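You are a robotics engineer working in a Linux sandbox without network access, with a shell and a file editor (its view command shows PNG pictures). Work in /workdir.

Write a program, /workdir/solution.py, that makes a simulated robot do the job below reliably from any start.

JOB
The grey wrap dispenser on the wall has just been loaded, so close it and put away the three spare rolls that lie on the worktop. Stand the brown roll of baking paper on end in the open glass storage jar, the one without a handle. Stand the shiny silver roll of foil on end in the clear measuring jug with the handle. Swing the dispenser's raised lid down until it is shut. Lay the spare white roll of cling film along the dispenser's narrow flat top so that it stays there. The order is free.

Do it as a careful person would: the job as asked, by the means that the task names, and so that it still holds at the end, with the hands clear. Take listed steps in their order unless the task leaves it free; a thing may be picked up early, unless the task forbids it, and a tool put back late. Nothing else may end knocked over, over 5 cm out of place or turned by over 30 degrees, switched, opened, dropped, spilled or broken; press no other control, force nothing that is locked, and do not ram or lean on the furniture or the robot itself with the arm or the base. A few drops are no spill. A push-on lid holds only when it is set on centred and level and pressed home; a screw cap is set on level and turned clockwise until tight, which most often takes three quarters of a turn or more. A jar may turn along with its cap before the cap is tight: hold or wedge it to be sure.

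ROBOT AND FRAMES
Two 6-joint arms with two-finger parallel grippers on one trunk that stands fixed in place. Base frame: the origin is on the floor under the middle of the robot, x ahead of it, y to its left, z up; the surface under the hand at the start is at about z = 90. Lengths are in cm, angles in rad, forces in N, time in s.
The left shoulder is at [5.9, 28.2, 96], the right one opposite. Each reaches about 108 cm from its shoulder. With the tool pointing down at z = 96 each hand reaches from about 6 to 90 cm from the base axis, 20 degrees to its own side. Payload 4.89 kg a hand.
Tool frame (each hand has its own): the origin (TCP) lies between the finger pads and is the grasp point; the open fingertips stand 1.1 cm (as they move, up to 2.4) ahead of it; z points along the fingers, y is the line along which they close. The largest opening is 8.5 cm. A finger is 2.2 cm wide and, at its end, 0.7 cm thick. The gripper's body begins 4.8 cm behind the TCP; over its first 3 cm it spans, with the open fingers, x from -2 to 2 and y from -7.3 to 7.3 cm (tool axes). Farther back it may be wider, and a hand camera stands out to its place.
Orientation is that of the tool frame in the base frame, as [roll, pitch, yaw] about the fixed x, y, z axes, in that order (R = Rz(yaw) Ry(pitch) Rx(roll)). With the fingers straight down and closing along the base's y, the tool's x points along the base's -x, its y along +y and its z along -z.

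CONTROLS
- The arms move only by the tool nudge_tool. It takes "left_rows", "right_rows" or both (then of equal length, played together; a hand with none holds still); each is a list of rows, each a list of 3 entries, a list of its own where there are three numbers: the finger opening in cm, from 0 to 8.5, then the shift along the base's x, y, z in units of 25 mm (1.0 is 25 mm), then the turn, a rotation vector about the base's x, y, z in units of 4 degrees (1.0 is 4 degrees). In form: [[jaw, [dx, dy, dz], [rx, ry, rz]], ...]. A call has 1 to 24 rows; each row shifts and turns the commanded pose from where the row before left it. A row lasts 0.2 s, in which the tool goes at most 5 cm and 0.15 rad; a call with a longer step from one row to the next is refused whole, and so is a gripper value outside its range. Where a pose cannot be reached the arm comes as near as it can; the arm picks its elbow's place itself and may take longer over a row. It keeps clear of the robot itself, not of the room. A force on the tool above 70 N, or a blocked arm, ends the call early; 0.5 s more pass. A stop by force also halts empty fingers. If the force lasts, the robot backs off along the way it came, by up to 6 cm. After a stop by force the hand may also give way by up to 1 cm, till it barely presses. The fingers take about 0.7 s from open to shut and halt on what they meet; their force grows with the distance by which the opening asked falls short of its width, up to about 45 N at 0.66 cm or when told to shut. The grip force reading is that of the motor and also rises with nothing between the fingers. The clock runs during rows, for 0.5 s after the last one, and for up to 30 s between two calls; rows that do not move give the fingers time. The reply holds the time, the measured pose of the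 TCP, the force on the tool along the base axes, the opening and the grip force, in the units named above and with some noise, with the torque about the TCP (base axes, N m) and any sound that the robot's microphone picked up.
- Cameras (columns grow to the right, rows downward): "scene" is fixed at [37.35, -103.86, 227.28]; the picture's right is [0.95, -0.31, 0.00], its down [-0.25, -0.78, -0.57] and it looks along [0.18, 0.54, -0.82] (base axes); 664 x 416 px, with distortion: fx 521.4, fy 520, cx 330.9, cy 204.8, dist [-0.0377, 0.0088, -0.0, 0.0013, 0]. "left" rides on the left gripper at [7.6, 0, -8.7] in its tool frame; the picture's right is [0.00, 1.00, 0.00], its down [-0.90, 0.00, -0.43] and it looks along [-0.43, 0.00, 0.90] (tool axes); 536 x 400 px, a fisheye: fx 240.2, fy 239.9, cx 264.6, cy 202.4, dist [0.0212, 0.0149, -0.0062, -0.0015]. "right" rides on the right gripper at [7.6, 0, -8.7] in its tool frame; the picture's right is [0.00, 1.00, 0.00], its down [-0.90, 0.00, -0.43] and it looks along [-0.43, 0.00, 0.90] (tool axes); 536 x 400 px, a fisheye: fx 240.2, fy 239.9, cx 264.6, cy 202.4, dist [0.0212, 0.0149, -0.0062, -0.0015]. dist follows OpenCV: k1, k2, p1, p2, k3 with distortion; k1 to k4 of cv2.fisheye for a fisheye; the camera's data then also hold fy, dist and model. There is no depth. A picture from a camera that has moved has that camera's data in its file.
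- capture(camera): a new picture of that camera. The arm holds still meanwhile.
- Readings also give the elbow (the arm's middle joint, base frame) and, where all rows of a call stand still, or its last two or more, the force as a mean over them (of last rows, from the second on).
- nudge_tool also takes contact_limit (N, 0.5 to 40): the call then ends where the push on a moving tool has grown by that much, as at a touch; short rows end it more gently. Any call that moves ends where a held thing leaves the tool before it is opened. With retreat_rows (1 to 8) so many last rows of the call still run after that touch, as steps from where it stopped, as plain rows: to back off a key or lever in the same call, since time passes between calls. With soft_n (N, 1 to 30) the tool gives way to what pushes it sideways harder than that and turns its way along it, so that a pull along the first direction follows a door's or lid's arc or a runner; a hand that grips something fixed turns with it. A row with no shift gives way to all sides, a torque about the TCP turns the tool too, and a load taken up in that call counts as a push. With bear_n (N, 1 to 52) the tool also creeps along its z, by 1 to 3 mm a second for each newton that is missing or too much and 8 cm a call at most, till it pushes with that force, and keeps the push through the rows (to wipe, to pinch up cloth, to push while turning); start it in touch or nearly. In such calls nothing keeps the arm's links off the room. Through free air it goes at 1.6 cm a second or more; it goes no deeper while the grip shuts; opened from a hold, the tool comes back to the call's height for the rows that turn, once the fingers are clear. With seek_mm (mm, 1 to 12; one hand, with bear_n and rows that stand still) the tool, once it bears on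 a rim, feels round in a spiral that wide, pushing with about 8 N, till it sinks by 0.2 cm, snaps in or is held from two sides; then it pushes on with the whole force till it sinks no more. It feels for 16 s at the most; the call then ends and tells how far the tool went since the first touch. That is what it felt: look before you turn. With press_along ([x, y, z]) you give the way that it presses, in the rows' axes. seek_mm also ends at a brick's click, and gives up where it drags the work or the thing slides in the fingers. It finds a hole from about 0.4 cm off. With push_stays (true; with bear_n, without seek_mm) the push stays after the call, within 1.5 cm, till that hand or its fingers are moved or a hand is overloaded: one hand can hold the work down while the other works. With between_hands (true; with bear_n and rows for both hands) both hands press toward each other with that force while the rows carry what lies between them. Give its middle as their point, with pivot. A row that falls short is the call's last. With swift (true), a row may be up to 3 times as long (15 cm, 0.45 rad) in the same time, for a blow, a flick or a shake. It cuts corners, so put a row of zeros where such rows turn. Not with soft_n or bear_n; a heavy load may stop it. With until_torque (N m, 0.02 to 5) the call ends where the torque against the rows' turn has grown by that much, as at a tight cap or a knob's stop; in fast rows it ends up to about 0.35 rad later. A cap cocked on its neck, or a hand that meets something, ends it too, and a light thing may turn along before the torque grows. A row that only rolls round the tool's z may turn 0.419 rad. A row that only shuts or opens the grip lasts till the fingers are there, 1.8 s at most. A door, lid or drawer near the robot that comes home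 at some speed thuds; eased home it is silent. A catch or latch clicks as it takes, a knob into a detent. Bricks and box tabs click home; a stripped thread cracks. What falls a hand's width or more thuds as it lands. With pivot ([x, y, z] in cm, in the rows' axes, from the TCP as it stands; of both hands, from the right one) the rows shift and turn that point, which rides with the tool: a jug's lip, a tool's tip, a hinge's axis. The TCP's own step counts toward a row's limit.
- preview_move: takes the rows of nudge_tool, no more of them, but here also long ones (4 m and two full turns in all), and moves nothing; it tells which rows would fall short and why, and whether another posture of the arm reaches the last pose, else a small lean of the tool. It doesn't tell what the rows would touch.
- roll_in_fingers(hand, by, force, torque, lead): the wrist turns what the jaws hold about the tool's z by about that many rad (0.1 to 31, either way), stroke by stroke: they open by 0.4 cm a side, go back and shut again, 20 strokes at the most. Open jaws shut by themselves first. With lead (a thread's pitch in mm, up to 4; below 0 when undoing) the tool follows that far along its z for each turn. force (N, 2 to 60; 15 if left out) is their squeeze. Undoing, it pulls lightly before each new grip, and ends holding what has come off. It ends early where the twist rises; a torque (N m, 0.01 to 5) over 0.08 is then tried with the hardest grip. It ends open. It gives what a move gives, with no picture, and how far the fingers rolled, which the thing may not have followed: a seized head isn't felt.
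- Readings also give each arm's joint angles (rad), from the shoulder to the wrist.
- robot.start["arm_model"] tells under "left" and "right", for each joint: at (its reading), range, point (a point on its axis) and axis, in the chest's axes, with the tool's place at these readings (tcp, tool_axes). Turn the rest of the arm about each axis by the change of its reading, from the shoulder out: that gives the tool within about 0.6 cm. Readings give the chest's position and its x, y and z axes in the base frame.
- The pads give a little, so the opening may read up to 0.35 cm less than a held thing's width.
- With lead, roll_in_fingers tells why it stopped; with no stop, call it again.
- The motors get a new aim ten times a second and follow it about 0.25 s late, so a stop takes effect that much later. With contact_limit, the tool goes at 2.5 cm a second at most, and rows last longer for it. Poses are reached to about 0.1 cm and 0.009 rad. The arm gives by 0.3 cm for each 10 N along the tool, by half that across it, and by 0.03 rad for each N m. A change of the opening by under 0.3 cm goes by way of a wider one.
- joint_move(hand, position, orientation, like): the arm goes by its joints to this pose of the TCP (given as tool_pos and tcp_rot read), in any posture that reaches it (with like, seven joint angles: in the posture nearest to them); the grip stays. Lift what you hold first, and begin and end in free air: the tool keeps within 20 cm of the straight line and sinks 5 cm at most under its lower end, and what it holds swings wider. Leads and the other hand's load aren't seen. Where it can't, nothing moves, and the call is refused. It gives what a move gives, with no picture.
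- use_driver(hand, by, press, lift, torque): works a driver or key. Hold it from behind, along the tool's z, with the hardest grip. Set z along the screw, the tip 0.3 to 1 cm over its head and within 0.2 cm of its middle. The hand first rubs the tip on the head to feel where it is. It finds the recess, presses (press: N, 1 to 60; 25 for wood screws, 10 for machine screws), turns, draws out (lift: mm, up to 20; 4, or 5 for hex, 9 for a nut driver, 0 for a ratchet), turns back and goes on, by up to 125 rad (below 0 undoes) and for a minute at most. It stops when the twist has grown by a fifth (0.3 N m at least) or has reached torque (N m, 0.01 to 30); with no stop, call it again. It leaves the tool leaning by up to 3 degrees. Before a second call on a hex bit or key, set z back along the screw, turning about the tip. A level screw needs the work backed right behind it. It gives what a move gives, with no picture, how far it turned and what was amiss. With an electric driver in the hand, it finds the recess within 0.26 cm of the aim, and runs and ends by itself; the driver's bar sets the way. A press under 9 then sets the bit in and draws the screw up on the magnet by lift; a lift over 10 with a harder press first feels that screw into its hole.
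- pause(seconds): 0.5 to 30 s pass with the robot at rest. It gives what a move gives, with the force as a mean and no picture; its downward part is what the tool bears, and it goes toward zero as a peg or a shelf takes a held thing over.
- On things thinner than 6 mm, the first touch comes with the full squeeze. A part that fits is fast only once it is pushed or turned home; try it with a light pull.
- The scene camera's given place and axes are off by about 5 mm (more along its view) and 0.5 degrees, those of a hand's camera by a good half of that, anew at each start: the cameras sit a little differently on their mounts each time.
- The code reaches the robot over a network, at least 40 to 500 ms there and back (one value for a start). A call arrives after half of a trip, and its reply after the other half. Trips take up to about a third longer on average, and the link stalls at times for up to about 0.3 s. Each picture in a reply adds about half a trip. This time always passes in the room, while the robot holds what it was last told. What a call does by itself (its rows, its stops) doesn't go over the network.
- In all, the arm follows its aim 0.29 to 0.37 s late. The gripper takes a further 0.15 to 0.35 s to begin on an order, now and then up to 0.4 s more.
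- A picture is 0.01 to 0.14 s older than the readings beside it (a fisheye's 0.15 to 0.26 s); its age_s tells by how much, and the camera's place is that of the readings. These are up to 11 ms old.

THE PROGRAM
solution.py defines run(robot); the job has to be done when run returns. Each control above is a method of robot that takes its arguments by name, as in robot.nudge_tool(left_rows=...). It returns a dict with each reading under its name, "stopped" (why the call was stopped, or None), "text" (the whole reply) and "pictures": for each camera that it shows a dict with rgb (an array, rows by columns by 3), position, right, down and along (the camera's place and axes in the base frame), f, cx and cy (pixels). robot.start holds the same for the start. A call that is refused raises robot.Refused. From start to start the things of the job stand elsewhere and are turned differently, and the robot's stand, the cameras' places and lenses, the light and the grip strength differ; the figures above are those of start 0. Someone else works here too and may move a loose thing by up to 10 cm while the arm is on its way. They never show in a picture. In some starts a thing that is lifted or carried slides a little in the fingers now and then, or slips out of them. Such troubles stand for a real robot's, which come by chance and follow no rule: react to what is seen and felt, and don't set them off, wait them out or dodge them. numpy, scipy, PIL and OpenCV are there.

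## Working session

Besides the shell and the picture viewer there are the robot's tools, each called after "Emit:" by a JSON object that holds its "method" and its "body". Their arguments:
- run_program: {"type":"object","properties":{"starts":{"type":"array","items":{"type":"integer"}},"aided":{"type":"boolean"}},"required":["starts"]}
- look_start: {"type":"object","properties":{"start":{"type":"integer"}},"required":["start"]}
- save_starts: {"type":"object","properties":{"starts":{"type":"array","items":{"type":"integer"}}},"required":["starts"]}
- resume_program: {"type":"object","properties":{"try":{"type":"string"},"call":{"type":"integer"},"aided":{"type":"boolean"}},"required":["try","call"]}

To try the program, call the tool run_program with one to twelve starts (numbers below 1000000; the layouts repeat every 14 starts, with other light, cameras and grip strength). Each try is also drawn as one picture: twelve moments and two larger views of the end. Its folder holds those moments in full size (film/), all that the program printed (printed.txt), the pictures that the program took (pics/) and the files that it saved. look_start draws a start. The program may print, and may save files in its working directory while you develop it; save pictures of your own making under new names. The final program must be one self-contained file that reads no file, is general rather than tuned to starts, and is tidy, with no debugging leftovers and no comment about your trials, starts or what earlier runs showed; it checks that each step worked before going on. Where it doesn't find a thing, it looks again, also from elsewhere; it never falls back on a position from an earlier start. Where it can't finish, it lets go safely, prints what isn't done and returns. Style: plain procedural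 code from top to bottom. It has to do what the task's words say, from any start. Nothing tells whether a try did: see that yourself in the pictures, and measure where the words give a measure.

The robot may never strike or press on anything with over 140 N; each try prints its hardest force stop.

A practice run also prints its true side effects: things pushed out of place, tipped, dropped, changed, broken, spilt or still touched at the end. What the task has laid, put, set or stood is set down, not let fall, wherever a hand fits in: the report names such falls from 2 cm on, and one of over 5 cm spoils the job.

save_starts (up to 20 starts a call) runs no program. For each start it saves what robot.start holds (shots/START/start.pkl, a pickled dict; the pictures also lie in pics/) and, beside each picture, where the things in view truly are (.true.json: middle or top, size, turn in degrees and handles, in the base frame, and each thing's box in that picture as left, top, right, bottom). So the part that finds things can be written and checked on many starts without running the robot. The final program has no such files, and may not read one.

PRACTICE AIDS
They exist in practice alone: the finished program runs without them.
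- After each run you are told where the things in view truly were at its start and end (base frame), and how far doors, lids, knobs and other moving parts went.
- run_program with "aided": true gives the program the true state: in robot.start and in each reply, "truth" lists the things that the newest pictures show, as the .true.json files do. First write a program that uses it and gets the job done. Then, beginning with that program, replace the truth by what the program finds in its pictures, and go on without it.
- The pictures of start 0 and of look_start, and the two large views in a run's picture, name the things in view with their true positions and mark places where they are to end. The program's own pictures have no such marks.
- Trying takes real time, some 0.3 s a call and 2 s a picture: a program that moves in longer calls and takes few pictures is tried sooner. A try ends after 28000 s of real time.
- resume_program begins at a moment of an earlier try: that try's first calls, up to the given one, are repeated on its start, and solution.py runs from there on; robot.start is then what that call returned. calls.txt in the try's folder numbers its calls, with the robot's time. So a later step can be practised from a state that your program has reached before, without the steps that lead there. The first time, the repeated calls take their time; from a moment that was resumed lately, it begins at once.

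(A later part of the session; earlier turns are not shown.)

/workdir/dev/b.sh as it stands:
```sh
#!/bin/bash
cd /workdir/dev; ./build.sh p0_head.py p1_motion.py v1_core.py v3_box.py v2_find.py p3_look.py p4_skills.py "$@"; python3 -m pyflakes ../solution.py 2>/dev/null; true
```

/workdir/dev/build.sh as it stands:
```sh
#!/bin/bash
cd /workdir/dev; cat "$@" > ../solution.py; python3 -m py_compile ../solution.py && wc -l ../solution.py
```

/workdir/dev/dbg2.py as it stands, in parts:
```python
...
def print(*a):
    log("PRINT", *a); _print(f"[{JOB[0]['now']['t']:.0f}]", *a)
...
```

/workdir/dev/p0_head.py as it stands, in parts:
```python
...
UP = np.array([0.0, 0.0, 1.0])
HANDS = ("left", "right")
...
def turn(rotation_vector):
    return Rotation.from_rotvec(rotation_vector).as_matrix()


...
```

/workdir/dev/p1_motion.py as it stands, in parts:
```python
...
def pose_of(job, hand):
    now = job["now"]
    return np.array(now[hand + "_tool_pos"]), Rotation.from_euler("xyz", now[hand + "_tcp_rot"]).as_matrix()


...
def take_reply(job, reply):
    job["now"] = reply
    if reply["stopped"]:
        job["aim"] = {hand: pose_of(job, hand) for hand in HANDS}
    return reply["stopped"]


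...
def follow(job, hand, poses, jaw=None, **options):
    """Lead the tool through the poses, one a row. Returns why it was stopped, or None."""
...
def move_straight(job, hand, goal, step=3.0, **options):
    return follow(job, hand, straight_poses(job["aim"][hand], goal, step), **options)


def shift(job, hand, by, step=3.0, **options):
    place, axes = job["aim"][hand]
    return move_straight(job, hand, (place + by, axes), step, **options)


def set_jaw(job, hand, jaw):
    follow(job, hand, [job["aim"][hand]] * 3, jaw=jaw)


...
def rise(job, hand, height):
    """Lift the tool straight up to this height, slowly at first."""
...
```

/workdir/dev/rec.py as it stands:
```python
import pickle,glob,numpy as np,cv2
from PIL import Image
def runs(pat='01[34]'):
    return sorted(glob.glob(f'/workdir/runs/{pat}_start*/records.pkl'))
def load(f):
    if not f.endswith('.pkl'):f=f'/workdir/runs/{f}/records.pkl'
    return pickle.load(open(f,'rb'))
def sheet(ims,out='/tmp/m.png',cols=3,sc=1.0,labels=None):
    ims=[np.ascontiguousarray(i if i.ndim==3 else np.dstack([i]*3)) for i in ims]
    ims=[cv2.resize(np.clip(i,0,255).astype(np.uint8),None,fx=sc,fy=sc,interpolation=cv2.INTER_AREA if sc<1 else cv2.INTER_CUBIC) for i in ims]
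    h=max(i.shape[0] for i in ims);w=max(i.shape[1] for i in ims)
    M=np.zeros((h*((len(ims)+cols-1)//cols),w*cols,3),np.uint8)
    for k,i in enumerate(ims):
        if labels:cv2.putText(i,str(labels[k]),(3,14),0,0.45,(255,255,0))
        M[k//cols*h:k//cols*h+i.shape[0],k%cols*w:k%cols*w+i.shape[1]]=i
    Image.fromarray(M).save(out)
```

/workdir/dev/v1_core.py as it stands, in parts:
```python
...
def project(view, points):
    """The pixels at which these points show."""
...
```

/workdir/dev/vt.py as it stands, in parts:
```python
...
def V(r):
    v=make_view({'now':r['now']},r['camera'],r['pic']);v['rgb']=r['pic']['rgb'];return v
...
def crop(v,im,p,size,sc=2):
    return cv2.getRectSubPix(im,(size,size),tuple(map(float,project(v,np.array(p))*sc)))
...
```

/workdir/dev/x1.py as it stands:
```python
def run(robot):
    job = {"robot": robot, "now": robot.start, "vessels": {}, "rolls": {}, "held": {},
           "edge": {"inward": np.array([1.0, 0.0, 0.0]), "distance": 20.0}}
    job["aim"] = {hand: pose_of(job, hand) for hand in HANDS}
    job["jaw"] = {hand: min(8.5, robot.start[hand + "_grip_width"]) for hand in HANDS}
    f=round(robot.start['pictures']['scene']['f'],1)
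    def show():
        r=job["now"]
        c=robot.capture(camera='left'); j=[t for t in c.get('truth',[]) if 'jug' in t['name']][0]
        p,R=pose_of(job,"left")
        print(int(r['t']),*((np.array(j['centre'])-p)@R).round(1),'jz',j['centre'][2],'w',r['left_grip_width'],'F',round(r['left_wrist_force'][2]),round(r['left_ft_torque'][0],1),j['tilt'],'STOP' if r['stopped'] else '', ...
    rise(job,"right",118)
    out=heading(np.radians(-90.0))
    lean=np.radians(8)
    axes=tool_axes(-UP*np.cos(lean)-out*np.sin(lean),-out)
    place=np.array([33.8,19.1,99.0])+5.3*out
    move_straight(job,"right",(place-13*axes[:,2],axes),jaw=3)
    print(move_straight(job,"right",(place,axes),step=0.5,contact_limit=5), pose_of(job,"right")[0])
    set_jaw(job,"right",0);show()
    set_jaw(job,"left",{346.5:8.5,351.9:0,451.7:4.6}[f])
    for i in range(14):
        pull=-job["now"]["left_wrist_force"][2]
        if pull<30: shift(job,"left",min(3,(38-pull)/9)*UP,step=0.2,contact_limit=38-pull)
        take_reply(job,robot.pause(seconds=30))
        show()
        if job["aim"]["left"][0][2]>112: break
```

```bash
cd /workdir/runs/027_start31; tr '\n' ';' < calls.txt; ls pics | grep png | tr '\n' ' '; python3 - <<'E'
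from PIL import Image
import glob
fs=sorted(glob.glob('pics/*left.png'))
im=Image.new('RGB',(1600,800))
for i,f in enumerate([fs[1],fs[-4]]): im.paste(Image.open(f).crop((0,133,267,400)).resize((800,800),Image.LANCZOS),(800*i,0))
im.save('/tmp/m.png')
E
```

```text
1 3.5 s nudge_tool;2 7.2 s nudge_tool;3 13.0 s nudge_tool;4 14.3 s nudge_tool;5 16.4 s nudge_tool;6 16.8 s capture;7 18.5 s nudge_tool;8 22.6 s nudge_tool;9 53.4 s pause;10 53.8 s capture;11 56.9 s nudge_tool;12 73.7 s pause;13 74.0 s capture;14 78.4 s nudge_tool;15 88.5 s pause;16 88.9 s capture;17 93.2 s nudge_tool;18 124.0 s pause;19 124.3 s capture;20 128.6 s nudge_tool;21 159.4 s pause;22 159.8 s capture;23 163.0 s nudge_tool;24 193.8 s pause;25 194.1 s capture;26 198.4 s nudge_tool;27 229.2 s pause;28 229.6 s capture;000_left.png 000_right.png 000_scene.png 008_left.png 014_left.png 018_left.png 022_left.png 026_left.png 030_left.png 034_left.png 038_left.png 
```

View /tmp/m.png

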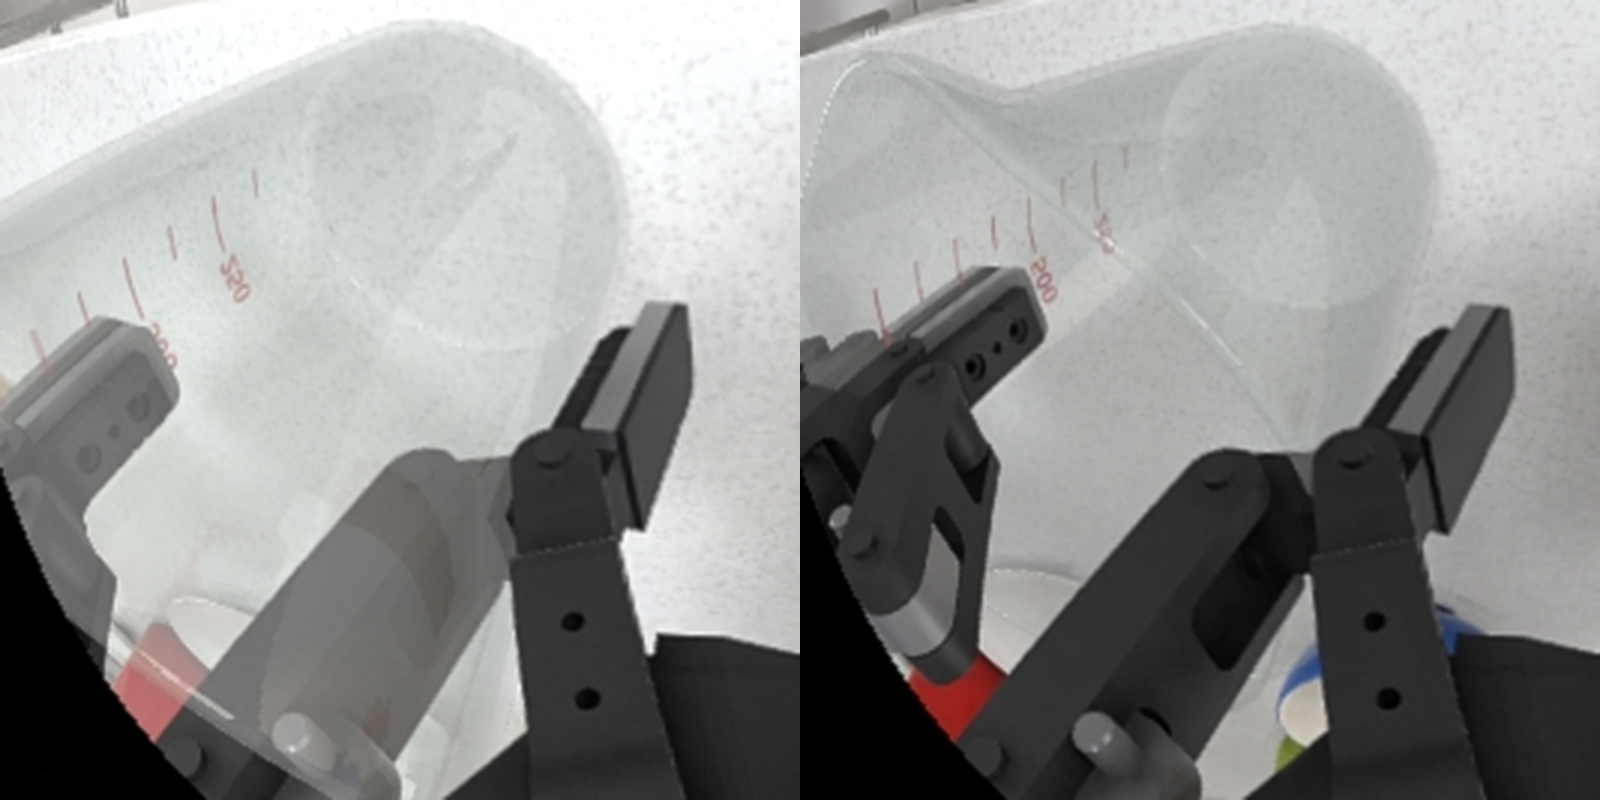

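```bash
cd /workdir/dev; python3 - <<'E'
s=open('x1.py').read()
s=s[:s.index('    rise(job,"right",118)')].replace("f=round(robot.start['pictures']['scene']['f'],1)","").replace("round(r['left_wrist_force'][2])","np.round(r['left_wrist_force'])")
s=s.replace("robot.start, \"vessels\"","robot.pause(seconds=0.5), \"vessels\"").replace('{hand: min(8.5, robot.start[hand + "_grip_width"]) for hand in HANDS}','{"left":4.6,"right":0}')
s+='''    show()
    for i in range(5):
        shift(job,"left",np.array([0,1.2,0.2]),step=0.2,contact_limit=30);show()
    for i in range(3):
        take_reply(job,robot.pause(seconds=20));show()
    set_jaw(job,"left",0);show()
    take_reply(job,robot.pause(seconds=20));show()
'''
open('x2.py','w').write(s)
E
./build.sh p0_head.py p1_motion.py x2.py
```

```text
381 ../solution.py
```

Emit:
{"method": "resume_program", "body": {"try": "027_start31", "call": 19, "aided": true}}

```text
start 31: the program ran to its end; ended at 264 s after 22 calls; force stops 1, the hardest at 70 N; side effects: jug was pushed out of place; jug is still touched; picture: runs/028_start31/film.png
truly, at the start (base frame, cm): new baking paper roll middle [46.0, 58.0, 91.7], turned -176.0 degrees; glass storage jar middle [34.6, 74.0, 98.2], turned 137.0 degrees; new kitchen foil roll middle [50.0, 37.0, 91.7], turned -178.0 degrees; measuring jug middle [35.2, 19.1, 97.5], turned 0.0 degrees; dispenser lid middle [88.2, 50.7, 130.3], turned to 101.7 degrees (shut 0.0, open 102.0); new cling film roll middle [66.0, 48.0, 91.7], turned 0.0 degrees; dispenser top top [96.9, 50.7, 132.0], turned -90.0 degrees; cherry tomato middle [64.4, 20.9, 92.2], turned -10.0 degrees; top right kitchen unit drawer middle [57.1, 40.4, 77.7], slid to 0.0 (shut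 0.0, open 57.5); cereal bowl middle [66.0, 20.0, 93.4], turned -90.0 degrees; kitchen scale middle [66.0, -33.0, 90.9], turned -93.0 degrees; cherry tomato middle [66.0, 18.1, 92.2], turned -90.0 degrees; cherry tomato middle [67.6, 20.9, 92.2], turned -50.0 degrees; dial middle [64.0, -52.0, 94.8], turned to 0.0 degrees (shut 0.0, open 355.0); kitchen timer middle [64.0, -52.0, 91.7], turned -105.0 degrees; mug middle [73.5, -17.0, 94.7], turned 10.0 degrees
truly, at the end (base frame, cm): new baking paper roll middle [46.0, 58.0, 91.7], turned -176.0 degrees; glass storage jar middle [34.6, 74.0, 98.2], turned 137.0 degrees; new kitchen foil roll middle [50.0, 37.0, 91.7], turned -178.0 degrees; measuring jug middle [35.3, 23.6, 100.3], turned -1.0 degrees; dispenser lid middle [88.2, 50.7, 130.3], turned to 101.7 degrees (shut 0.0, open 102.0); new cling film roll middle [66.0, 48.0, 91.7], turned 0.0 degrees; dispenser top top [96.9, 50.7, 132.0], turned -90.0 degrees; cherry tomato middle [64.4, 20.9, 92.2], turned -10.0 degrees; cereal bowl middle [66.0, 20.0, 93.4], turned -90.0 degrees; cherry tomato middle [66.0, 18.1, 92.2], turned -90.0 degrees; cherry tomato middle [67.6, 20.9, 92.2], turned -50.0 degrees; top right kitchen unit drawer middle [57.1, 40.4, 77.7], slid to 0.0 (shut 0.0, open 57.5); tomato middle [68.0, -1.0, 93.1], turned -90.0 degrees; side plate middle [67.0, -2.0, 91.0], turned -70.0 degrees
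truly, parts that move: dispenser lid turns from 0 (shut) to 102 (open) degrees: 101.7 at the start, 101.7 to 101.7 on the way, 101.7 at the end; top right kitchen unit drawer slides from 0 (shut) to 575 (open) mm: 0 at the start, 0 to 0 on the way, 0 at the end; dial turns from 0 (shut) to 355 (open) degrees: 0 at the start, 0 to 0 on the way, 0 at the end; second right kitchen unit drawer slides from 0 (shut) to 575 (open) mm: 0 at the start, 0 to 0 on the way, 0 at the end
159 -1.6 -9.7 4.5 jz 100.1 w 4.59 F [-3.  3. -8.] 1.1 11  | 163 -1.6 -9.9 4.4 jz 100.4 w 4.9 F [ -1. -16. -10.] 0.9 11  | 165 -1.7 -10.2 4.3 jz 100.5 w 5.15 F [ -1. -34.  -9.] 0.8 10  | 169 -1.6 -10.3 4.1 jz 100.7 w 5.51 F [ -2. -55. -17.] 1.4 10  | 172 -1.6 -10.8 3.7 jz 100.8 w 5.49 F [-1. -4.  0.] 0.1 10 STOP | 175 -1.6 -10.1 4.3 jz 100.6 w 4.72 F [-3. -6. -0.] 0.1 9 STOP | 196 -1.7 -9.9 4.3 jz 100.5 w 4.78 F [-2. -5. -2.] 0.1 10  | 217 -1.7 -10.0 4.3 jz 100.5 w 4.72 F [-3. -6. -0.] 0.1 10  | 239 -1.6 -10.0 4.3 jz 100.5 w 4.72 F [-2. -4.  0.] 0.2 10  | 242 -1.8 -8.0 4.3 jz 100.6 w 0.23 F [ -0. -45.  -7.] 0.5 8  | 263 -1.7 -7.9 4.5 jz 100.3 w 0.43 F [ -1. -43. -10.] 0.7 10  |
```

```bash
cd /workdir/dev; python3 - <<'E'
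s=open('x2.py').read()
s=s[:s.index('    for i in range(5):')].replace("round(r['left_ft_torque'][0],1)","np.round(r['left_ft_torque'],1)").replace("end=' | '","sep=' '")
s+='''    def twist(v):
        p,a=job["aim"]["left"];c=p+a@[0,-3.6,-2.5];v=np.radians(v)
        follow(job,"left",[(c+turn(v*k/10)@(p-c),turn(v*k/10)@a) for k in range(1,11)]);print(np.degrees(v),end=' ');show()
    for v in (20,20,20,-60,-20,-20,-20,60): twist([0,0,v])
    for v in (20,20,-40,-20,-20,40): twist([0,v,0])
'''
open('x2.py','w').write(s)
E
./build.sh p0_head.py p1_motion.py x2.py
```

```text
380 ../solution.py
```

Emit:
{"method": "resume_program", "body": {"try": "027_start31", "call": 19, "aided": true}}

```text
start 31: the program ran to its end; ended at 208 s after 30 calls; force stops 0; side effects: jug was pushed out of place; jug is still touched; picture: runs/029_start31/film.png
truly, at the start (base frame, cm): new baking paper roll middle [46.0, 58.0, 91.7], turned -176.0 degrees; glass storage jar middle [34.6, 74.0, 98.2], turned 137.0 degrees; new kitchen foil roll middle [50.0, 37.0, 91.7], turned -178.0 degrees; measuring jug middle [35.2, 19.1, 97.5], turned 0.0 degrees; dispenser lid middle [88.2, 50.7, 130.3], turned to 101.7 degrees (shut 0.0, open 102.0); new cling film roll middle [66.0, 48.0, 91.7], turned 0.0 degrees; dispenser top top [96.9, 50.7, 132.0], turned -90.0 degrees; cherry tomato middle [64.4, 20.9, 92.2], turned -10.0 degrees; top right kitchen unit drawer middle [57.1, 40.4, 77.7], slid to 0.0 (shut 0.0, open 57.5); cereal bowl middle [66.0, 20.0, 93.4], turned -90.0 degrees; kitchen scale middle [66.0, -33.0, 90.9], turned -93.0 degrees; cherry tomato middle [66.0, 18.1, 92.2], turned -90.0 degrees; cherry tomato middle [67.6, 20.9, 92.2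], turned -50.0 degrees; dial middle [64.0, -52.0, 94.8], turned to 0.0 degrees (shut 0.0, open 355.0); kitchen timer middle [64.0, -52.0, 91.7], turned -105.0 degrees; mug middle [73.5, -17.0, 94.7], turned 10.0 degrees
truly, at the end (base frame, cm): new baking paper roll middle [46.0, 58.0, 91.7], turned -176.0 degrees; glass storage jar middle [34.6, 74.0, 98.2], turned 137.0 degrees; new kitchen foil roll middle [50.0, 37.0, 91.7], turned -178.0 degrees; measuring jug middle [35.6, 19.6, 99.5], turned 3.0 degrees; dispenser lid middle [88.2, 50.7, 130.3], turned to 101.7 degrees (shut 0.0, open 102.0); new cling film roll middle [66.0, 48.0, 91.7], turned 0.0 degrees; dispenser top top [96.9, 50.7, 132.0], turned -90.0 degrees; cherry tomato middle [64.4, 20.9, 92.2], turned -10.0 degrees; cherry tomato middle [66.0, 18.1, 92.2], turned -90.0 degrees; cereal bowl middle [66.0, 20.0, 93.4], turned -90.0 degrees; cherry tomato middle [67.6, 20.9, 92.2], turned -50.0 degrees; tomato middle [68.0, -1.0, 93.1], turned -90.0 degrees; side plate middle [67.0, -2.0, 91.0], turned -70.0 degrees; top right kitchen unit drawer middle [57.1, 40.4, 77.7], slid to 0.0 (shut 0.0, open 57.5)
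truly, parts that move: dispenser lid turns from 0 (shut) to 102 (open) degrees: 101.7 at the start, 101.7 to 101.7 on the way, 101.7 at the end; top right kitchen unit drawer slides from 0 (shut) to 575 (open) mm: 0 at the start, 0 to 0 on the way, 0 at the end; dial turns from 0 (shut) to 355 (open) degrees: 0 at the start, 0 to 0 on the way, 0 at the end
159 -1.6 -9.7 4.5 jz 100.1 w 4.59 F [-3.  2. -3.] [ 0.6  0.5 -0.4] 11 
[ 0.  0. 20.] 162 -1.5 -9.8 4.5 jz 100.1 w 4.52 F [-18.   1.  -2.] [ 0.5  1.1 -2.8] 10 
[ 0.  0. 20.] 166 -1.2 -9.6 4.8 jz 99.9 w 4.49 F [-29.  -8.   1.] [-0.5  1.6 -3.8] 11 
[ 0.  0. 20.] 169 -1.4 -9.3 5.1 jz 99.5 w 4.37 F [-44. -28.   2.] [-1.6  1.7 -5.8] 13 
[  0.   0. -60.] 173 -1.4 -9.6 4.9 jz 100.3 w 4.67 F [-3. -3.  3.] [-0.3  1.1 -0.1] 11 
[  0.   0. -20.] 176 -1.7 -8.6 6.0 jz 99.5 w 4.46 F [4. 5. 3.] [-0.2  0.1  0.1] 14 
[  0.   0. -20.] 180 -3.2 -7.6 6.2 jz 99.5 w 4.46 F [3. 6. 4.] [-0.1  0.1  0. ] 14 
[  0.   0. -20.] 183 -4.0 -6.3 6.4 jz 99.5 w 4.46 F [ 5. 10.  2.] [ 0.   0.1 -0.2] 14 
[ 0.  0. 60.] 186 -0.8 -9.2 5.7 jz 99.5 w 4.46 F [2. 7. 4.] [-0.2  0.1  0. ] 14 
[ 0. 20.  0.] 190 -3.8 -9.1 5.2 jz 99.4 w 4.55 F [3. 5. 4.] [-0.2 -0.1  0. ] 14 
[ 0. 20.  0.] 193 -6.4 -8.8 3.4 jz 99.4 w 4.55 F [2. 4. 4.] [-0.2 -0.   0.2] 14 
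[  0. -40.   0.] 197 -1.2 -9.3 5.9 jz 99.4 w 4.45 F [-1.  7.  4.] [-0.2  0.  -0.1] 13 
[  0. -20.   0.] 200 1.8 -9.4 5.8 jz 99.4 w 4.43 F [-2.  9.  4.] [-0.2  0.1 -0.1] 13 
[  0. -20.   0.] 204 4.7 -9.2 4.7 jz 99.4 w 4.43 F [-3.  9.  4.] [-0.2  0.1 -0.2] 13 
[ 0. 40.  0.] 207 -0.9 -9.3 5.7 jz 99.5 w 4.48 F [0. 8. 3.] [-0.2 -0.1 -0. ] 14
```

```bash
cd /workdir/dev; python3 - <<'E'
s=open('x1.py').read()
s=s[:s.index('    set_jaw(job,"left",{')]
s=s.replace('print(move_straight(job,"right",(place,axes),step=0.5,contact_limit=5), pose_of(job,"right")[0])','move_straight(job,"right",(place,axes),step=0.5,contact_limit=5)')
s=s.replace("round(r['left_ft_torque'][0],1)","round(r['left_ft_torque'][2],1),j['yaw']")
s+='''    amp,jaw={346.5:(45,4.6),351.9:(45,8.5),451.7:(60,4.6)}[f]
    set_jaw(job,"left",jaw)
    p0,a0=pose_of(job,"left");c=p0+a0@[0,-3.6,-2.5];h=0
    for i in range(14):
        if -job["now"]["left_wrist_force"][2]<20: h+=0.8
        R=turn([0,0,np.radians(amp)*(-1)**i]);p,a=job["aim"]["left"]
        v=Rotation.from_matrix(R@a0@a.T).as_rotvec();cc=p+a@[0,-3.6,-2.5];n=int(np.linalg.norm(v)/0.08)+1
        follow(job,"left",[(cc+(c+h*UP-cc)*k/n+turn(v*k/n)@(p-cc),turn(v*k/n)@a) for k in range(1,n+1)]);show()
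'''
open('x3.py','w').write(s)
E
./build.sh p0_head.py p1_motion.py x3.py
```

```text
390 ../solution.py
```

Emit:
{"method": "run_program", "body": {"starts": [3,17,31], "aided": true}}

```text
start 3: the program ran to its end; ended at 78 s after 35 calls; force stops 5, the hardest at 77 N; side effects: jug was pushed out of place; jug is still touched; picture: runs/030_start3/film.png
truly, at the start (base frame, cm): new baking paper roll middle [46.0, 58.0, 91.7], turned -176.0 degrees; glass storage jar middle [34.6, 74.0, 98.2], turned 137.0 degrees; new kitchen foil roll middle [50.0, 37.0, 91.7], turned -178.0 degrees; measuring jug middle [35.2, 19.1, 97.5], turned 0.0 degrees; dispenser lid middle [88.2, 50.7, 130.3], turned to 101.7 degrees (shut 0.0, open 102.0); new cling film roll middle [66.0, 48.0, 91.7], turned 0.0 degrees; dispenser top top [96.9, 50.7, 132.0], turned -90.0 degrees; cherry tomato middle [64.4, 20.9, 92.2], turned -10.0 degrees; top right kitchen unit drawer middle [57.1, 40.4, 77.7], slid to 0.0 (shut 0.0, open 57.5); cereal bowl middle [66.0, 20.0, 93.4], turned -90.0 degrees; kitchen scale middle [66.0, -33.0, 90.9], turned -93.0 degrees; cherry tomato middle [66.0, 18.1, 92.2], turned -90.0 degrees; cherry tomato middle [67.6, 20.9, 92.2], turned -50.0 degrees; dial middle [64.0, -52.0, 94.8], turned to 0.0 degrees (shut 0.0, open 355.0); kitchen timer middle [64.0, -52.0, 91.7], turned -105.0 degrees; mug middle [73.5, -17.0, 94.7], turned 10.0 degrees
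truly, at the end (base frame, cm): new baking paper roll middle [46.0, 58.0, 91.7], turned -176.0 degrees; glass storage jar middle [34.6, 74.0, 98.2], turned 137.0 degrees; new kitchen foil roll middle [50.0, 37.0, 91.7], turned -178.0 degrees; measuring jug middle [33.5, 19.5, 101.9], turned -37.0 degrees; dispenser lid middle [88.2, 50.7, 130.3], turned to 101.7 degrees (shut 0.0, open 102.0); new cling film roll middle [66.0, 48.0, 91.7], turned 0.0 degrees; dispenser top top [96.9, 50.7, 132.0], turned -90.0 degrees; cereal bowl middle [66.0, 20.0, 93.4], turned -90.0 degrees; top right kitchen unit drawer middle [57.1, 40.4, 77.7], slid to 0.0 (shut 0.0, open 57.5); tomato middle [68.0, -1.0, 93.1], turned -90.0 degrees; side plate middle [67.0, -2.0, 91.0], turned -70.0 degrees
truly, parts that move: dispenser lid turns from 0 (shut) to 102 (open) degrees: 101.7 at the start, 101.7 to 101.7 on the way, 101.7 at the end; top right kitchen unit drawer slides from 0 (shut) to 575 (open) mm: 0 at the start, 0 to 0 on the way, 0 at the end; dial turns from 0 (shut) to 355 (open) degrees: 0 at the start, 0 to 0 on the way, 0 at the end; second right kitchen unit drawer slides from 0 (shut) to 575 (open) mm: 0 at the start, 0 to 0 on the way, 0 at the end
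16 -1.3 -9.5 0.2 jz 97.4 w 4.91 F 1 -0.1 0.0 2  | 21 -1.2 -9.5 0.2 jz 97.8 w 4.73 F -3 -5.6 32.0 3  | 26 -1.6 -9.3 0.3 jz 98.2 w 4.73 F -16 8.5 -35.0 6  | 32 -1.0 -9.5 0.2 jz 98.7 w 4.79 F -16 -7.0 28.0 6  | 36 -1.5 -9.2 0.5 jz 99.6 w 4.44 F -36 10.4 -25.0 10  | 41 -1.2 -9.1 0.5 jz 99.6 w 4.43 F -34 -7.4 25.0 6  | 45 -1.3 -9.3 0.3 jz 100.2 w 4.61 F -1 0.1 -19.0 7 STOP | 50 -1.0 -9.5 0.2 jz 100.6 w 4.89 F -12 -6.0 28.0 5  | 51 -1.0 -9.6 0.2 jz 100.5 w 4.82 F -2 0.5 29.0 4 STOP | 53 -1.1 -9.4 0.3 jz 101.6 w 4.86 F -19 -4.7 33.0 6  | 58 -1.5 -9.3 0.2 jz 102.1 w 4.86 F 0 -1.2 -29.0 8 STOP | 63 -1.3 -9.3 0.7 jz 102.6 w 4.64 F 6 -0.1 22.0 7 STOP | 67 -1.7 -9.5 3.1 jz 101.9 w 4.63 F 2 -0.7 -34.0 5 STOP | 72 -1.1 -9.6 4.4 jz 101.4 w 4.18 F 2 -5.7 27.0 3  | 77 -2.1 -8.1 5.9 jz 101.9 w 4.6 F 4 2.1 -36.0 13  |

start 17: the program ran to its end; ended at 66 s after 35 calls; force stops 8, the hardest at 79 N; side effects: jug was pushed out of place; jug is still touched; jug does not stay where it was left; picture: runs/030_start17/film.png
truly, at the start (base frame, cm): new baking paper roll middle [46.0, 58.0, 91.7], turned -176.0 degrees; glass storage jar middle [34.6, 74.0, 98.2], turned 137.0 degrees; new kitchen foil roll middle [50.0, 37.0, 91.7], turned -178.0 degrees; measuring jug middle [35.2, 19.1, 97.5], turned 0.0 degrees; dispenser lid middle [88.2, 50.7, 130.3], turned to 101.7 degrees (shut 0.0, open 102.0); new cling film roll middle [66.0, 48.0, 91.7], turned 0.0 degrees; dispenser top top [96.9, 50.7, 132.0], turned -90.0 degrees; cherry tomato middle [64.4, 20.9, 92.2], turned -10.0 degrees; top right kitchen unit drawer middle [57.1, 40.4, 77.7], slid to 0.0 (shut 0.0, open 57.5); cereal bowl middle [66.0, 20.0, 93.4], turned -90.0 degrees; kitchen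 scale middle [66.0, -33.0, 90.9], turned -93.0 degrees; cherry tomato middle [66.0, 18.1, 92.2], turned -90.0 degrees; cherry tomato middle [67.6, 20.9, 92.2], turned -50.0 degrees; dial middle [64.0, -52.0, 94.8], turned to 0.0 degrees (shut 0.0, open 355.0); kitchen timer middle [64.0, -52.0, 91.7], turned -105.0 degrees; mug middle [73.5, -17.0, 94.7], turned 10.0 degrees
truly, at the end (base frame, cm): new baking paper roll middle [46.0, 58.0, 91.7], turned -176.0 degrees; glass storage jar middle [34.6, 74.0, 98.2], turned 137.0 degrees; new kitchen foil roll middle [50.0, 37.0, 91.7], turned -178.0 degrees; measuring jug middle [33.7, 17.5, 102.9], turned -22.0 degrees; dispenser lid middle [88.2, 50.7, 130.3], turned to 101.7 degrees (shut 0.0, open 102.0); new cling film roll middle [66.0, 48.0, 91.7], turned 0.0 degrees; dispenser top top [96.9, 50.7, 132.0], turned -90.0 degrees; cereal bowl middle [66.0, 20.0, 93.4], turned -90.0 degrees; top right kitchen unit drawer middle [57.1, 40.4, 77.7], slid to 0.0 (shut 0.0, open 57.5); tomato middle [68.0, -1.0, 93.1], turned -90.0 degrees; side plate middle [67.0, -2.0, 91.0], turned -70.0 degrees
truly, parts that move: dispenser lid turns from 0 (shut) to 102 (open) degrees: 101.7 at the start, 101.7 to 101.7 on the way, 101.7 at the end; top right kitchen unit drawer slides from 0 (shut) to 575 (open) mm: 0 at the start, 0 to 0 on the way, 0 at the end; dial turns from 0 (shut) to 355 (open) degrees: 0 at the start, 0 to 0 on the way, 0 at the end; second right kitchen unit drawer slides from 0 (shut) to 575 (open) mm: 0 at the start, 0 to 0 on the way, 0 at the end
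15 -1.2 -9.5 0.1 jz 97.4 w 4.93 F 2 -0.1 0.0 2  | 19 -1.1 -9.8 0.0 jz 97.7 w 5.2 F -4 -5.2 31.0 3  | 24 -1.7 -9.6 -0.0 jz 98.3 w 5.29 F -18 9.1 -35.0 5  | 29 -1.3 -9.7 -0.0 jz 98.7 w 5.31 F -23 -12.6 22.0 5  | 33 -1.2 -9.8 0.0 jz 99.5 w 5.29 F -40 5.3 -26.0 6  | 37 -1.0 -9.9 -0.0 jz 99.2 w 5.44 F -40 -9.5 19.0 4  | 41 -1.0 -10.0 -0.2 jz 99.7 w 5.6 F 0 -0.1 -16.0 5 STOP | 44 -0.9 -10.1 -0.2 jz 100.2 w 5.78 F -7 -5.9 27.0 4  | 48 -1.1 -10.0 -0.4 jz 100.3 w 5.89 F 1 -3.0 -15.0 4 STOP | 51 -1.1 -10.0 -0.3 jz 101.2 w 5.84 F -2 1.0 21.0 5 STOP | 55 -2.0 -10.3 -0.7 jz 101.6 w 6.35 F -1 -0.5 -14.0 4 STOP | 58 -1.3 -10.8 -1.0 jz 103.0 w 6.93 F 0 1.0 23.0 8 STOP | 61 -1.6 -11.3 -1.0 jz 102.7 w 7.98 F 0 -0.4 2.0 4 STOP | 63 -1.2 -11.8 -0.3 jz 102.5 w 8.47 F -2 0.1 4.0 4 STOP | 66 -1.7 -11.5 1.8 jz 102.9 w 8.33 F 3 -2.7 -21.0 3 STOP |

start 31: the program ran to its end; ended at 108 s after 42 calls; force stops 6, the hardest at 81 N; side effects: jug is still touched; picture: runs/030_start31/film.png
truly, at the start (base frame, cm): new baking paper roll middle [46.0, 58.0, 91.7], turned -176.0 degrees; glass storage jar middle [34.6, 74.0, 98.2], turned 137.0 degrees; new kitchen foil roll middle [50.0, 37.0, 91.7], turned -178.0 degrees; measuring jug middle [35.2, 19.1, 97.5], turned 0.0 degrees; dispenser lid middle [88.2, 50.7, 130.3], turned to 101.7 degrees (shut 0.0, open 102.0); new cling film roll middle [66.0, 48.0, 91.7], turned 0.0 degrees; dispenser top top [96.9, 50.7, 132.0], turned -90.0 degrees; cherry tomato middle [64.4, 20.9, 92.2], turned -10.0 degrees; top right kitchen unit drawer middle [57.1, 40.4, 77.7], slid to 0.0 (shut 0.0, open 57.5); cereal bowl middle [66.0, 20.0, 93.4], turned -90.0 degrees; kitchen scale middle [66.0, -33.0, 90.9], turned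 -93.0 degrees; cherry tomato middle [66.0, 18.1, 92.2], turned -90.0 degrees; cherry tomato middle [67.6, 20.9, 92.2], turned -50.0 degrees; dial middle [64.0, -52.0, 94.8], turned to 0.0 degrees (shut 0.0, open 355.0); kitchen timer middle [64.0, -52.0, 91.7], turned -105.0 degrees; mug middle [73.5, -17.0, 94.7], turned 10.0 degrees
truly, at the end (base frame, cm): new baking paper roll middle [46.0, 58.0, 91.7], turned -176.0 degrees; glass storage jar middle [34.6, 74.0, 98.2], turned 137.0 degrees; new kitchen foil roll middle [50.0, 37.0, 91.7], turned -178.0 degrees; measuring jug middle [36.6, 18.9, 98.0], turned -13.0 degrees; dispenser lid middle [88.2, 50.7, 130.3], turned to 101.7 degrees (shut 0.0, open 102.0); new cling film roll middle [66.0, 48.0, 91.7], turned 0.0 degrees; dispenser top top [96.9, 50.7, 132.0], turned -90.0 degrees; cherry tomato middle [64.4, 20.9, 92.2], turned -10.0 degrees; cherry tomato middle [66.0, 18.1, 92.2], turned -90.0 degrees; cereal bowl middle [66.0, 20.0, 93.4], turned -90.0 degrees; cherry tomato middle [67.6, 20.9, 92.2], turned -50.0 degrees; tomato middle [68.0, -1.0, 93.1], turned -90.0 degrees; side plate middle [67.0, -2.0, 91.0], turned -70.0 degrees; top right kitchen unit drawer middle [57.1, 40.4, 77.7], slid to 0.0 (shut 0.0, open 57.5)
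truly, parts that move: dispenser lid turns from 0 (shut) to 102 (open) degrees: 101.7 at the start, 101.7 to 101.7 on the way, 101.7 at the end; top right kitchen unit drawer slides from 0 (shut) to 575 (open) mm: 0 at the start, 0 to 0 on the way, 0 at the end; dial turns from 0 (shut) to 355 (open) degrees: 0 at the start, 0 to 0 on the way, 0 at the end; second right kitchen unit drawer slides from 0 (shut) to 575 (open) mm: 0 at the start, 0 to 0 on the way, 0 at the end
16 -1.2 -9.5 0.2 jz 97.4 w 4.87 F 0 -0.1 0.0 2  | 22 -1.2 -9.4 0.2 jz 97.9 w 4.79 F -3 -6.3 46.0 3  | 30 -1.4 -9.2 0.2 jz 98.3 w 4.72 F 0 -1.9 -45.0 7 STOP | 35 -1.1 -9.3 0.2 jz 98.8 w 4.94 F -3 1.6 30.0 5 STOP | 40 -1.7 -9.4 0.2 jz 99.5 w 5.0 F -2 -0.5 -34.0 6 STOP | 46 -1.5 -9.3 0.6 jz 99.6 w 4.55 F -2 0.4 28.0 6 STOP | 50 -2.1 -9.4 3.5 jz 98.3 w 4.71 F -12 6.9 -30.0 3 STOP | 55 -1.3 -9.7 4.3 jz 97.9 w 4.44 F -2 0.9 22.0 5 STOP | 60 -6.1 -5.3 6.1 jz 98.1 w 4.42 F 0 -0.3 -4.0 6  | 68 4.4 -9.1 6.7 jz 98.2 w 4.58 F -2 0.1 -13.0 5  | 76 -6.6 -4.4 7.5 jz 98.2 w 4.53 F -1 -0.3 -11.0 5  | 84 4.4 -9.0 8.2 jz 98.2 w 4.58 F -1 0.1 -13.0 5  | 92 -6.5 -4.0 9.3 jz 98.2 w 4.65 F -1 -0.1 -13.0 5  | 99 4.4 -9.0 10.2 jz 98.0 w 4.62 F 1 0.0 -13.0 4  | 107 -6.1 -4.0 11.1 jz 98.0 w 4.62 F 0 -0.0 -13.0 4  |
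```

Emit:
{"method": "look_start", "body": {"start": 11}}

```text
t: 0.0
left_tool_pos: [32.91, 20.53, 147.97]
left_tcp_rot: [-3.141, 0.0, -3.142]
left_wrist_force: [-0.1, -0.1, -0.5]
left_ft_torque: [-0.04, 0.0, -0.01]
left_grip_width: 8.52
left_finger_force: 0.0
left_joint angles: [0.272, 0.04, 0.0, 0.496, 0.536, 1.571, 0.272]
left_elbow: [7.5, 40.94, 138.17]
right_tool_pos: [51.26, -28.18, 122.94]
right_tcp_rot: [-3.141, 0.0, -3.141]
right_wrist_force: [-0.1, -0.1, 0.7]
right_ft_torque: [0.02, 0.01, -0.03]
right_grip_width: 8.51
right_finger_force: 0.0
right_joint angles: [0.009, -0.066, 0.0, 1.412, 1.346, 1.571, 0.009]
right_elbow: [3.31, -41.4, 138.27]
chest position: [-0.0, 0.0, 95.99]
chest axes: [[1.0, 0.0, 0.0], [0.0, 1.0, 0.0], [0.0, 0.0, 1.0]]
pictures: runs/031_start11/pics/000_scene.png, runs/031_start11/pics/000_right.png, runs/031_start11/pics/000_left.png
```

```bash
cd /workdir/dev; cat vt.py ds.py | head -70; ls ../runs/002_start11/pics
```

```text
import sys,time,warnings;warnings.filterwarnings('ignore')
sys.path.insert(0,'/workdir/dev')
from rec import *
for _f in ['p0_head.py','dbg.py','p1_motion.py','v1_core.py']+[f for f in ['v2_find.py','v3_box.py'] if glob.glob('/workdir/dev/'+f)]:
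    exec(compile(open('/workdir/dev/'+_f).read(),_f,'exec'))
def V(r):
    v=make_view({'now':r['now']},r['camera'],r['pic']);v['rgb']=r['pic']['rgb'];return v
def tbox(T):
    t=T["dispenser top"];n=heading(np.radians(t["yaw"]+90.0))
    return {"origin":np.array(t["top"])+3.1*n,"axes":np.stack([n,np.cross(UP,n),UP],-1),"lid":LID_RAISED}
def tves(T,name):
    t=T[NAMES[name]];p=np.array(t['centre'][:2]+[90.]);y=np.radians(t['yaw']*1.)
    return (p-1.42*heading(y) if name=='jug' else p),y
def alltruth(R):
    T={}
    for r in R[::-1]:
        for t in r['seen'] or []:T[t['name']]=t
    return T
def draw(v,strokes,im=None,sc=2,col=(255,0,0)):
    if im is None:im=cv2.resize(v['rgb'],None,fx=sc,fy=sc,interpolation=cv2.INTER_CUBIC)
    for lines,s,e in strokes:
        px=(project(v,lines[:1])[0]+0.5)*sc-0.5;s=np.broadcast_to(s,(len(lines),len(px)-1))[0];e=np.broadcast_to(e,(len(lines),len(px)-1))[0]
        for a,b,si,ei in zip(px,px[1:],s,e):
            if si or ei:cv2.line(im,tuple(np.int32((0.65*a+0.35*b)*8)),tuple(np.int32((0.35*a+0.65*b)*8)),col if si else (0,0,255),1,cv2.LINE_AA,3)
    return im
def crop(v,im,p,size,sc=2):
    return cv2.getRectSubPix(im,(size,size),tuple(map(float,project(v,np.array(p))*sc)))
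def tjob(T):
    b=tbox(T);return {'dispenser':b,'edge':{'inward':b['axes'][:,0],'distance':b['origin']@b['axes'][:,0]-72.8}}
def troll(T,n):
    t=T[NAMES[n]];return {'centre':np.array(t['centre']),'axis':tbox(T)['axes'][:,0]}
exec(open('/workdir/dev/vt.py').read())
def dataset(pat='01[3-9]'):
    out=[]
    for f in runs(pat)+(runs('0[2-9]?') if pat=='01[3-9]' else []):
        R=load(f);T=alltruth(R)
        if not all(NAMES[n] in T for n in NAMES) or 'dispenser top' not in T: continue
        sv=[r for r in R if 'survey' in r['by']][:4] or [r for r in R if r['by']=='look_at/look_round'][2:6]
        close=[r for r in R if r['by'].startswith('pick_roll')][:8]
        out.append((f.split('/')[-2],T,sv,close,R))
    return out
def which(T,roll):
    for n in GRIP_OPENING:
        t=troll(T,n);d=roll['centre']-t['centre'];al=d@t['axis'];ac=np.linalg.norm(d-al*t['axis'])
        if ac<1.3 and abs(al)<10 and abs(roll['axis']@t['axis'])>0.995:return n,al,ac
    return None,0,0
def aimed(T,r):
    p=np.array(r['now'][r['camera']+'_tool_pos'])
    return min(GRIP_OPENING,key=lambda n:np.linalg.norm(np.cross((p-troll(T,n)['centre'])*[1,1,0],troll(T,n)['axis'])))
000_left.json
000_left.png
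000_right.json
000_right.png
000_scene.json
000_scene.png
```

View /workdir/runs/031_start11/pics/000_scene.png

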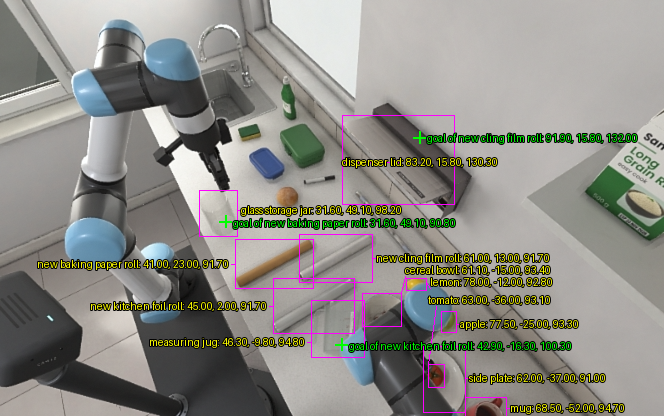

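```bash
cd /workdir/dev; ./b.sh dbg2.py
```

```text
1440 ../solution.py
```

Emit:
{"method": "run_program", "body": {"starts": [11,26], "aided": true}}

```text
start 11: the program ran to its end; ended at 765 s after 281 calls; force stops 0; side effects: none; picture: runs/032_start11/film.png
truly, at the start (base frame, cm): new baking paper roll middle [41.0, 23.0, 91.7], turned -176.0 degrees; glass storage jar middle [31.6, 49.1, 98.2], turned 70.0 degrees; new kitchen foil roll middle [45.0, 2.0, 91.7], turned -180.0 degrees; measuring jug middle [46.3, -9.8, 94.8], turned 140.0 degrees; dispenser lid middle [83.2, 15.8, 130.3], turned to 101.7 degrees (shut 0.0, open 102.0); new cling film roll middle [61.0, 13.0, 91.7], turned 0.0 degrees; dispenser top top [91.9, 15.8, 132.0], turned -90.0 degrees; tomato middle [63.0, -36.0, 93.1], turned -90.0 degrees; cereal bowl middle [61.1, -15.0, 93.4], turned -91.0 degrees; cherry tomato middle [61.1, -16.9, 92.2], turned -91.0 degrees; cherry tomato middle [59.5, -14.1, 92.2], turned -11.0 degrees; side plate middle [62.0, -37.0, 91.0], turned -70.0 degrees; cherry tomato middle [62.7, -14.1, 92.2], turned -51.0 degrees; apple middle [77.5, -25.0, 93.3], turned -90.0 degrees; mug middle [68.5, -52.0, 94.7], turned 10.0 degrees; lemon middle [78.0, -12.0, 92.8], turned -65.0 degrees
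truly, at the end (base frame, cm): new baking paper roll middle [31.8, 49.9, 105.3], turned 165.0 degrees; glass storage jar middle [31.6, 49.1, 98.2], turned 70.0 degrees; new kitchen foil roll middle [45.0, 2.0, 91.7], turned -180.0 degrees; measuring jug middle [46.3, -9.8, 94.8], turned 140.0 degrees; dispenser lid middle [89.1, 15.8, 122.2], turned to -0.0 degrees (shut 0.0, open 102.0); new cling film roll middle [93.3, 15.4, 133.8], turned 0.0 degrees; dispenser top top [91.9, 15.8, 132.0], turned -90.0 degrees
truly, parts that move: dispenser lid turns from 0 (shut) to 102 (open) degrees: 101.7 at the start, 0 to 101.7 on the way, -0 at the end; foil flap turns from 0 (shut) to 60 (open) degrees: -0 at the start, -0 to -0 on the way, -0 at the end; lunch box catch turns from 0 (shut) to 90 (open) degrees: 0 at the start, 0 to 0 on the way, 0 at the end; lunch box lid turns from 0 (shut) to 105 (open) degrees: -0 at the start, -0 to -0 on the way, -0 at the end; film clip's sprung half turns from -6 (shut) to 28 (open) degrees: -2.4 at the start, -2.4 to -2.4 on the way, -2.4 at the end; film clip's sprung half turns from -6 (shut) to 28 (open) degrees: -2.4 at the start, -2.4 to -2.4 on the way, -2.4 at the end; film clip's sprung half turns from -6 (shut) to 28 (open) degrees: -2.4 at the start, -2.4 to -2.4 on the way, -2.4 at the end
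[276] the jug is nowhere to be seen
[363] the jug is nowhere to be seen
[448] the jug is nowhere to be seen
[605] the jug is nowhere to be seen
[674] the jug is nowhere to be seen
[741] the jug is nowhere to be seen
[764] Not done: standing the foil in the jug
finished 764.5 cpu 298

start 26: the program ran to its end; ended at 287 s after 119 calls; force stops 0; side effects: none; picture: runs/032_start26/film.png
truly, at the start (base frame, cm): new baking paper roll middle [46.0, 48.0, 91.7], turned -176.0 degrees; glass storage jar middle [41.8, 74.5, 98.2], turned -11.0 degrees; new kitchen foil roll middle [50.0, 27.0, 91.7], turned -178.0 degrees; measuring jug middle [36.8, -5.7, 97.2], turned 36.0 degrees; dispenser lid middle [88.2, 40.8, 130.3], turned to 101.7 degrees (shut 0.0, open 102.0); new cling film roll middle [66.0, 38.0, 91.7], turned 0.0 degrees; dispenser top top [96.9, 40.8, 132.0], turned -90.0 degrees; mug middle [73.5, -27.0, 94.7], turned 10.0 degrees; kitchen scale tare button middle [57.1, -48.0, 91.9], slid to -0.0 (shut 0.0, open 0.2); kitchen scale middle [66.0, -43.0, 90.9], turned -93.0 degrees; tomato middle [68.0, -11.0, 93.1], turned -90.0 degrees; side plate middle [67.0, -12.0, 91.0], turned -70.0 degrees
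truly, at the end (base frame, cm): new baking paper roll middle [42.3, 74.8, 105.3], turned 165.0 degrees; glass storage jar middle [41.8, 74.5, 98.2], turned -11.0 degrees; new kitchen foil roll middle [35.3, -6.3, 105.2], turned -163.0 degrees; measuring jug middle [36.8, -5.7, 97.2], turned 36.0 degrees; dispenser lid middle [94.1, 40.8, 122.2], turned to -0.0 degrees (shut 0.0, open 102.0); new cling film roll middle [98.3, 40.8, 133.8], turned 0.0 degrees; dispenser top top [96.9, 40.8, 132.0], turned -90.0 degrees
truly, parts that move: dispenser lid turns from 0 (shut) to 102 (open) degrees: 101.7 at the start, 0 to 101.7 on the way, -0 at the end; kitchen scale tare button slides from 0 (shut) to 2 (open) mm: -0 at the start, -0 to -0 on the way, -0 at the end; foil flap turns from 0 (shut) to 60 (open) degrees: -0 at the start, -0 to -0 on the way, -0 at the end; film clip's sprung half turns from -6 (shut) to 28 (open) degrees: -2.4 at the start, -2.4 to -2.4 on the way, -2.4 at the end; film clip's sprung half turns from -6 (shut) to 28 (open) degrees: -2.4 at the start, -2.4 to -2.4 on the way, -2.4 at the end; film clip's sprung half turns from -6 (shut) to 28 (open) degrees: -2.4 at the start, -2.4 to -2.4 on the way, -2.4 at the end; top right kitchen unit drawer slides from 0 (shut) to 575 (open) mm: 0 at the start, 0 to 0 on the way, 0 at the end; second right kitchen unit drawer slides from 0 (shut) to 575 (open) mm: 0 at the start, 0 to 0 on the way, 0 at the end
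finished 287.2 cpu 45
```

```bash
cd /workdir/dev; cat rec.py; python3 - <<'E'
exec(open('ds.py').read())
R=load(runs('032_start11')[0] if runs('032_start11') else glob.glob('/workdir/runs/032_start11/records.pkl')[0])
print([(i,r['camera'][0]) for i,r in enumerate(R) if 'survey' in r['by']][:14])
sv=[r for r in R if 'survey' in r['by']][:9]
c=np.array([46.3,-9.8,94.8])
ims=[]
for r in sv:
    v=V(r);px=project(v,c)
    if 30<px[0]<500 and 30<px[1]<370:
        ims.append(crop(v,cv2.resize(v['rgb'],None,fx=3,fy=3,interpolation=cv2.INTER_CUBIC),c,500,3))
print(len(ims))
ims=(ims+[ims[0]*0]*6)[:6]
cv2.imwrite('/tmp/m.png',np.vstack([np.hstack(ims[:3]),np.hstack(ims[3:])])[...,::-1])
E
grep "vessel jug" ../runs/032_start11/log.txt | head -4
```

```text
import pickle,glob,numpy as np,cv2
from PIL import Image
def runs(pat='01[34]'):
    return sorted(glob.glob(f'/workdir/runs/{pat}_start*/records.pkl'))
def load(f):
    if not f.endswith('.pkl'):f=f'/workdir/runs/{f}/records.pkl'
    return pickle.load(open(f,'rb'))
def sheet(ims,out='/tmp/m.png',cols=3,sc=1.0,labels=None):
    ims=[np.ascontiguousarray(i if i.ndim==3 else np.dstack([i]*3)) for i in ims]
    ims=[cv2.resize(np.clip(i,0,255).astype(np.uint8),None,fx=sc,fy=sc,interpolation=cv2.INTER_AREA if sc<1 else cv2.INTER_CUBIC) for i in ims]
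    h=max(i.shape[0] for i in ims);w=max(i.shape[1] for i in ims)
    M=np.zeros((h*((len(ims)+cols-1)//cols),w*cols,3),np.uint8)
    for k,i in enumerate(ims):
        if labels:cv2.putText(i,str(labels[k]),(3,14),0,0.45,(255,255,0))
        M[k//cols*h:k//cols*h+i.shape[0],k%cols*w:k%cols*w+i.shape[1]]=i
    Image.fromarray(M).save(out)
[(5, 'l'), (6, 'l'), (7, 'l'), (8, 'r'), (9, 'r'), (10, 'r'), (11, 'l'), (12, 'l'), (13, 'l'), (18, 'l'), (19, 'l'), (20, 'l'), (21, 'r'), (22, 'r')]
7
55   vessel jug 85 [-15.29  60.39] 0.24
99   vessel jug 85 [  6.1  -52.45] 0.18
238   vessel jug 85 [-15.29  60.47] 0.25
276   vessel jug 85 [  6.55 -51.82] 0.18
```

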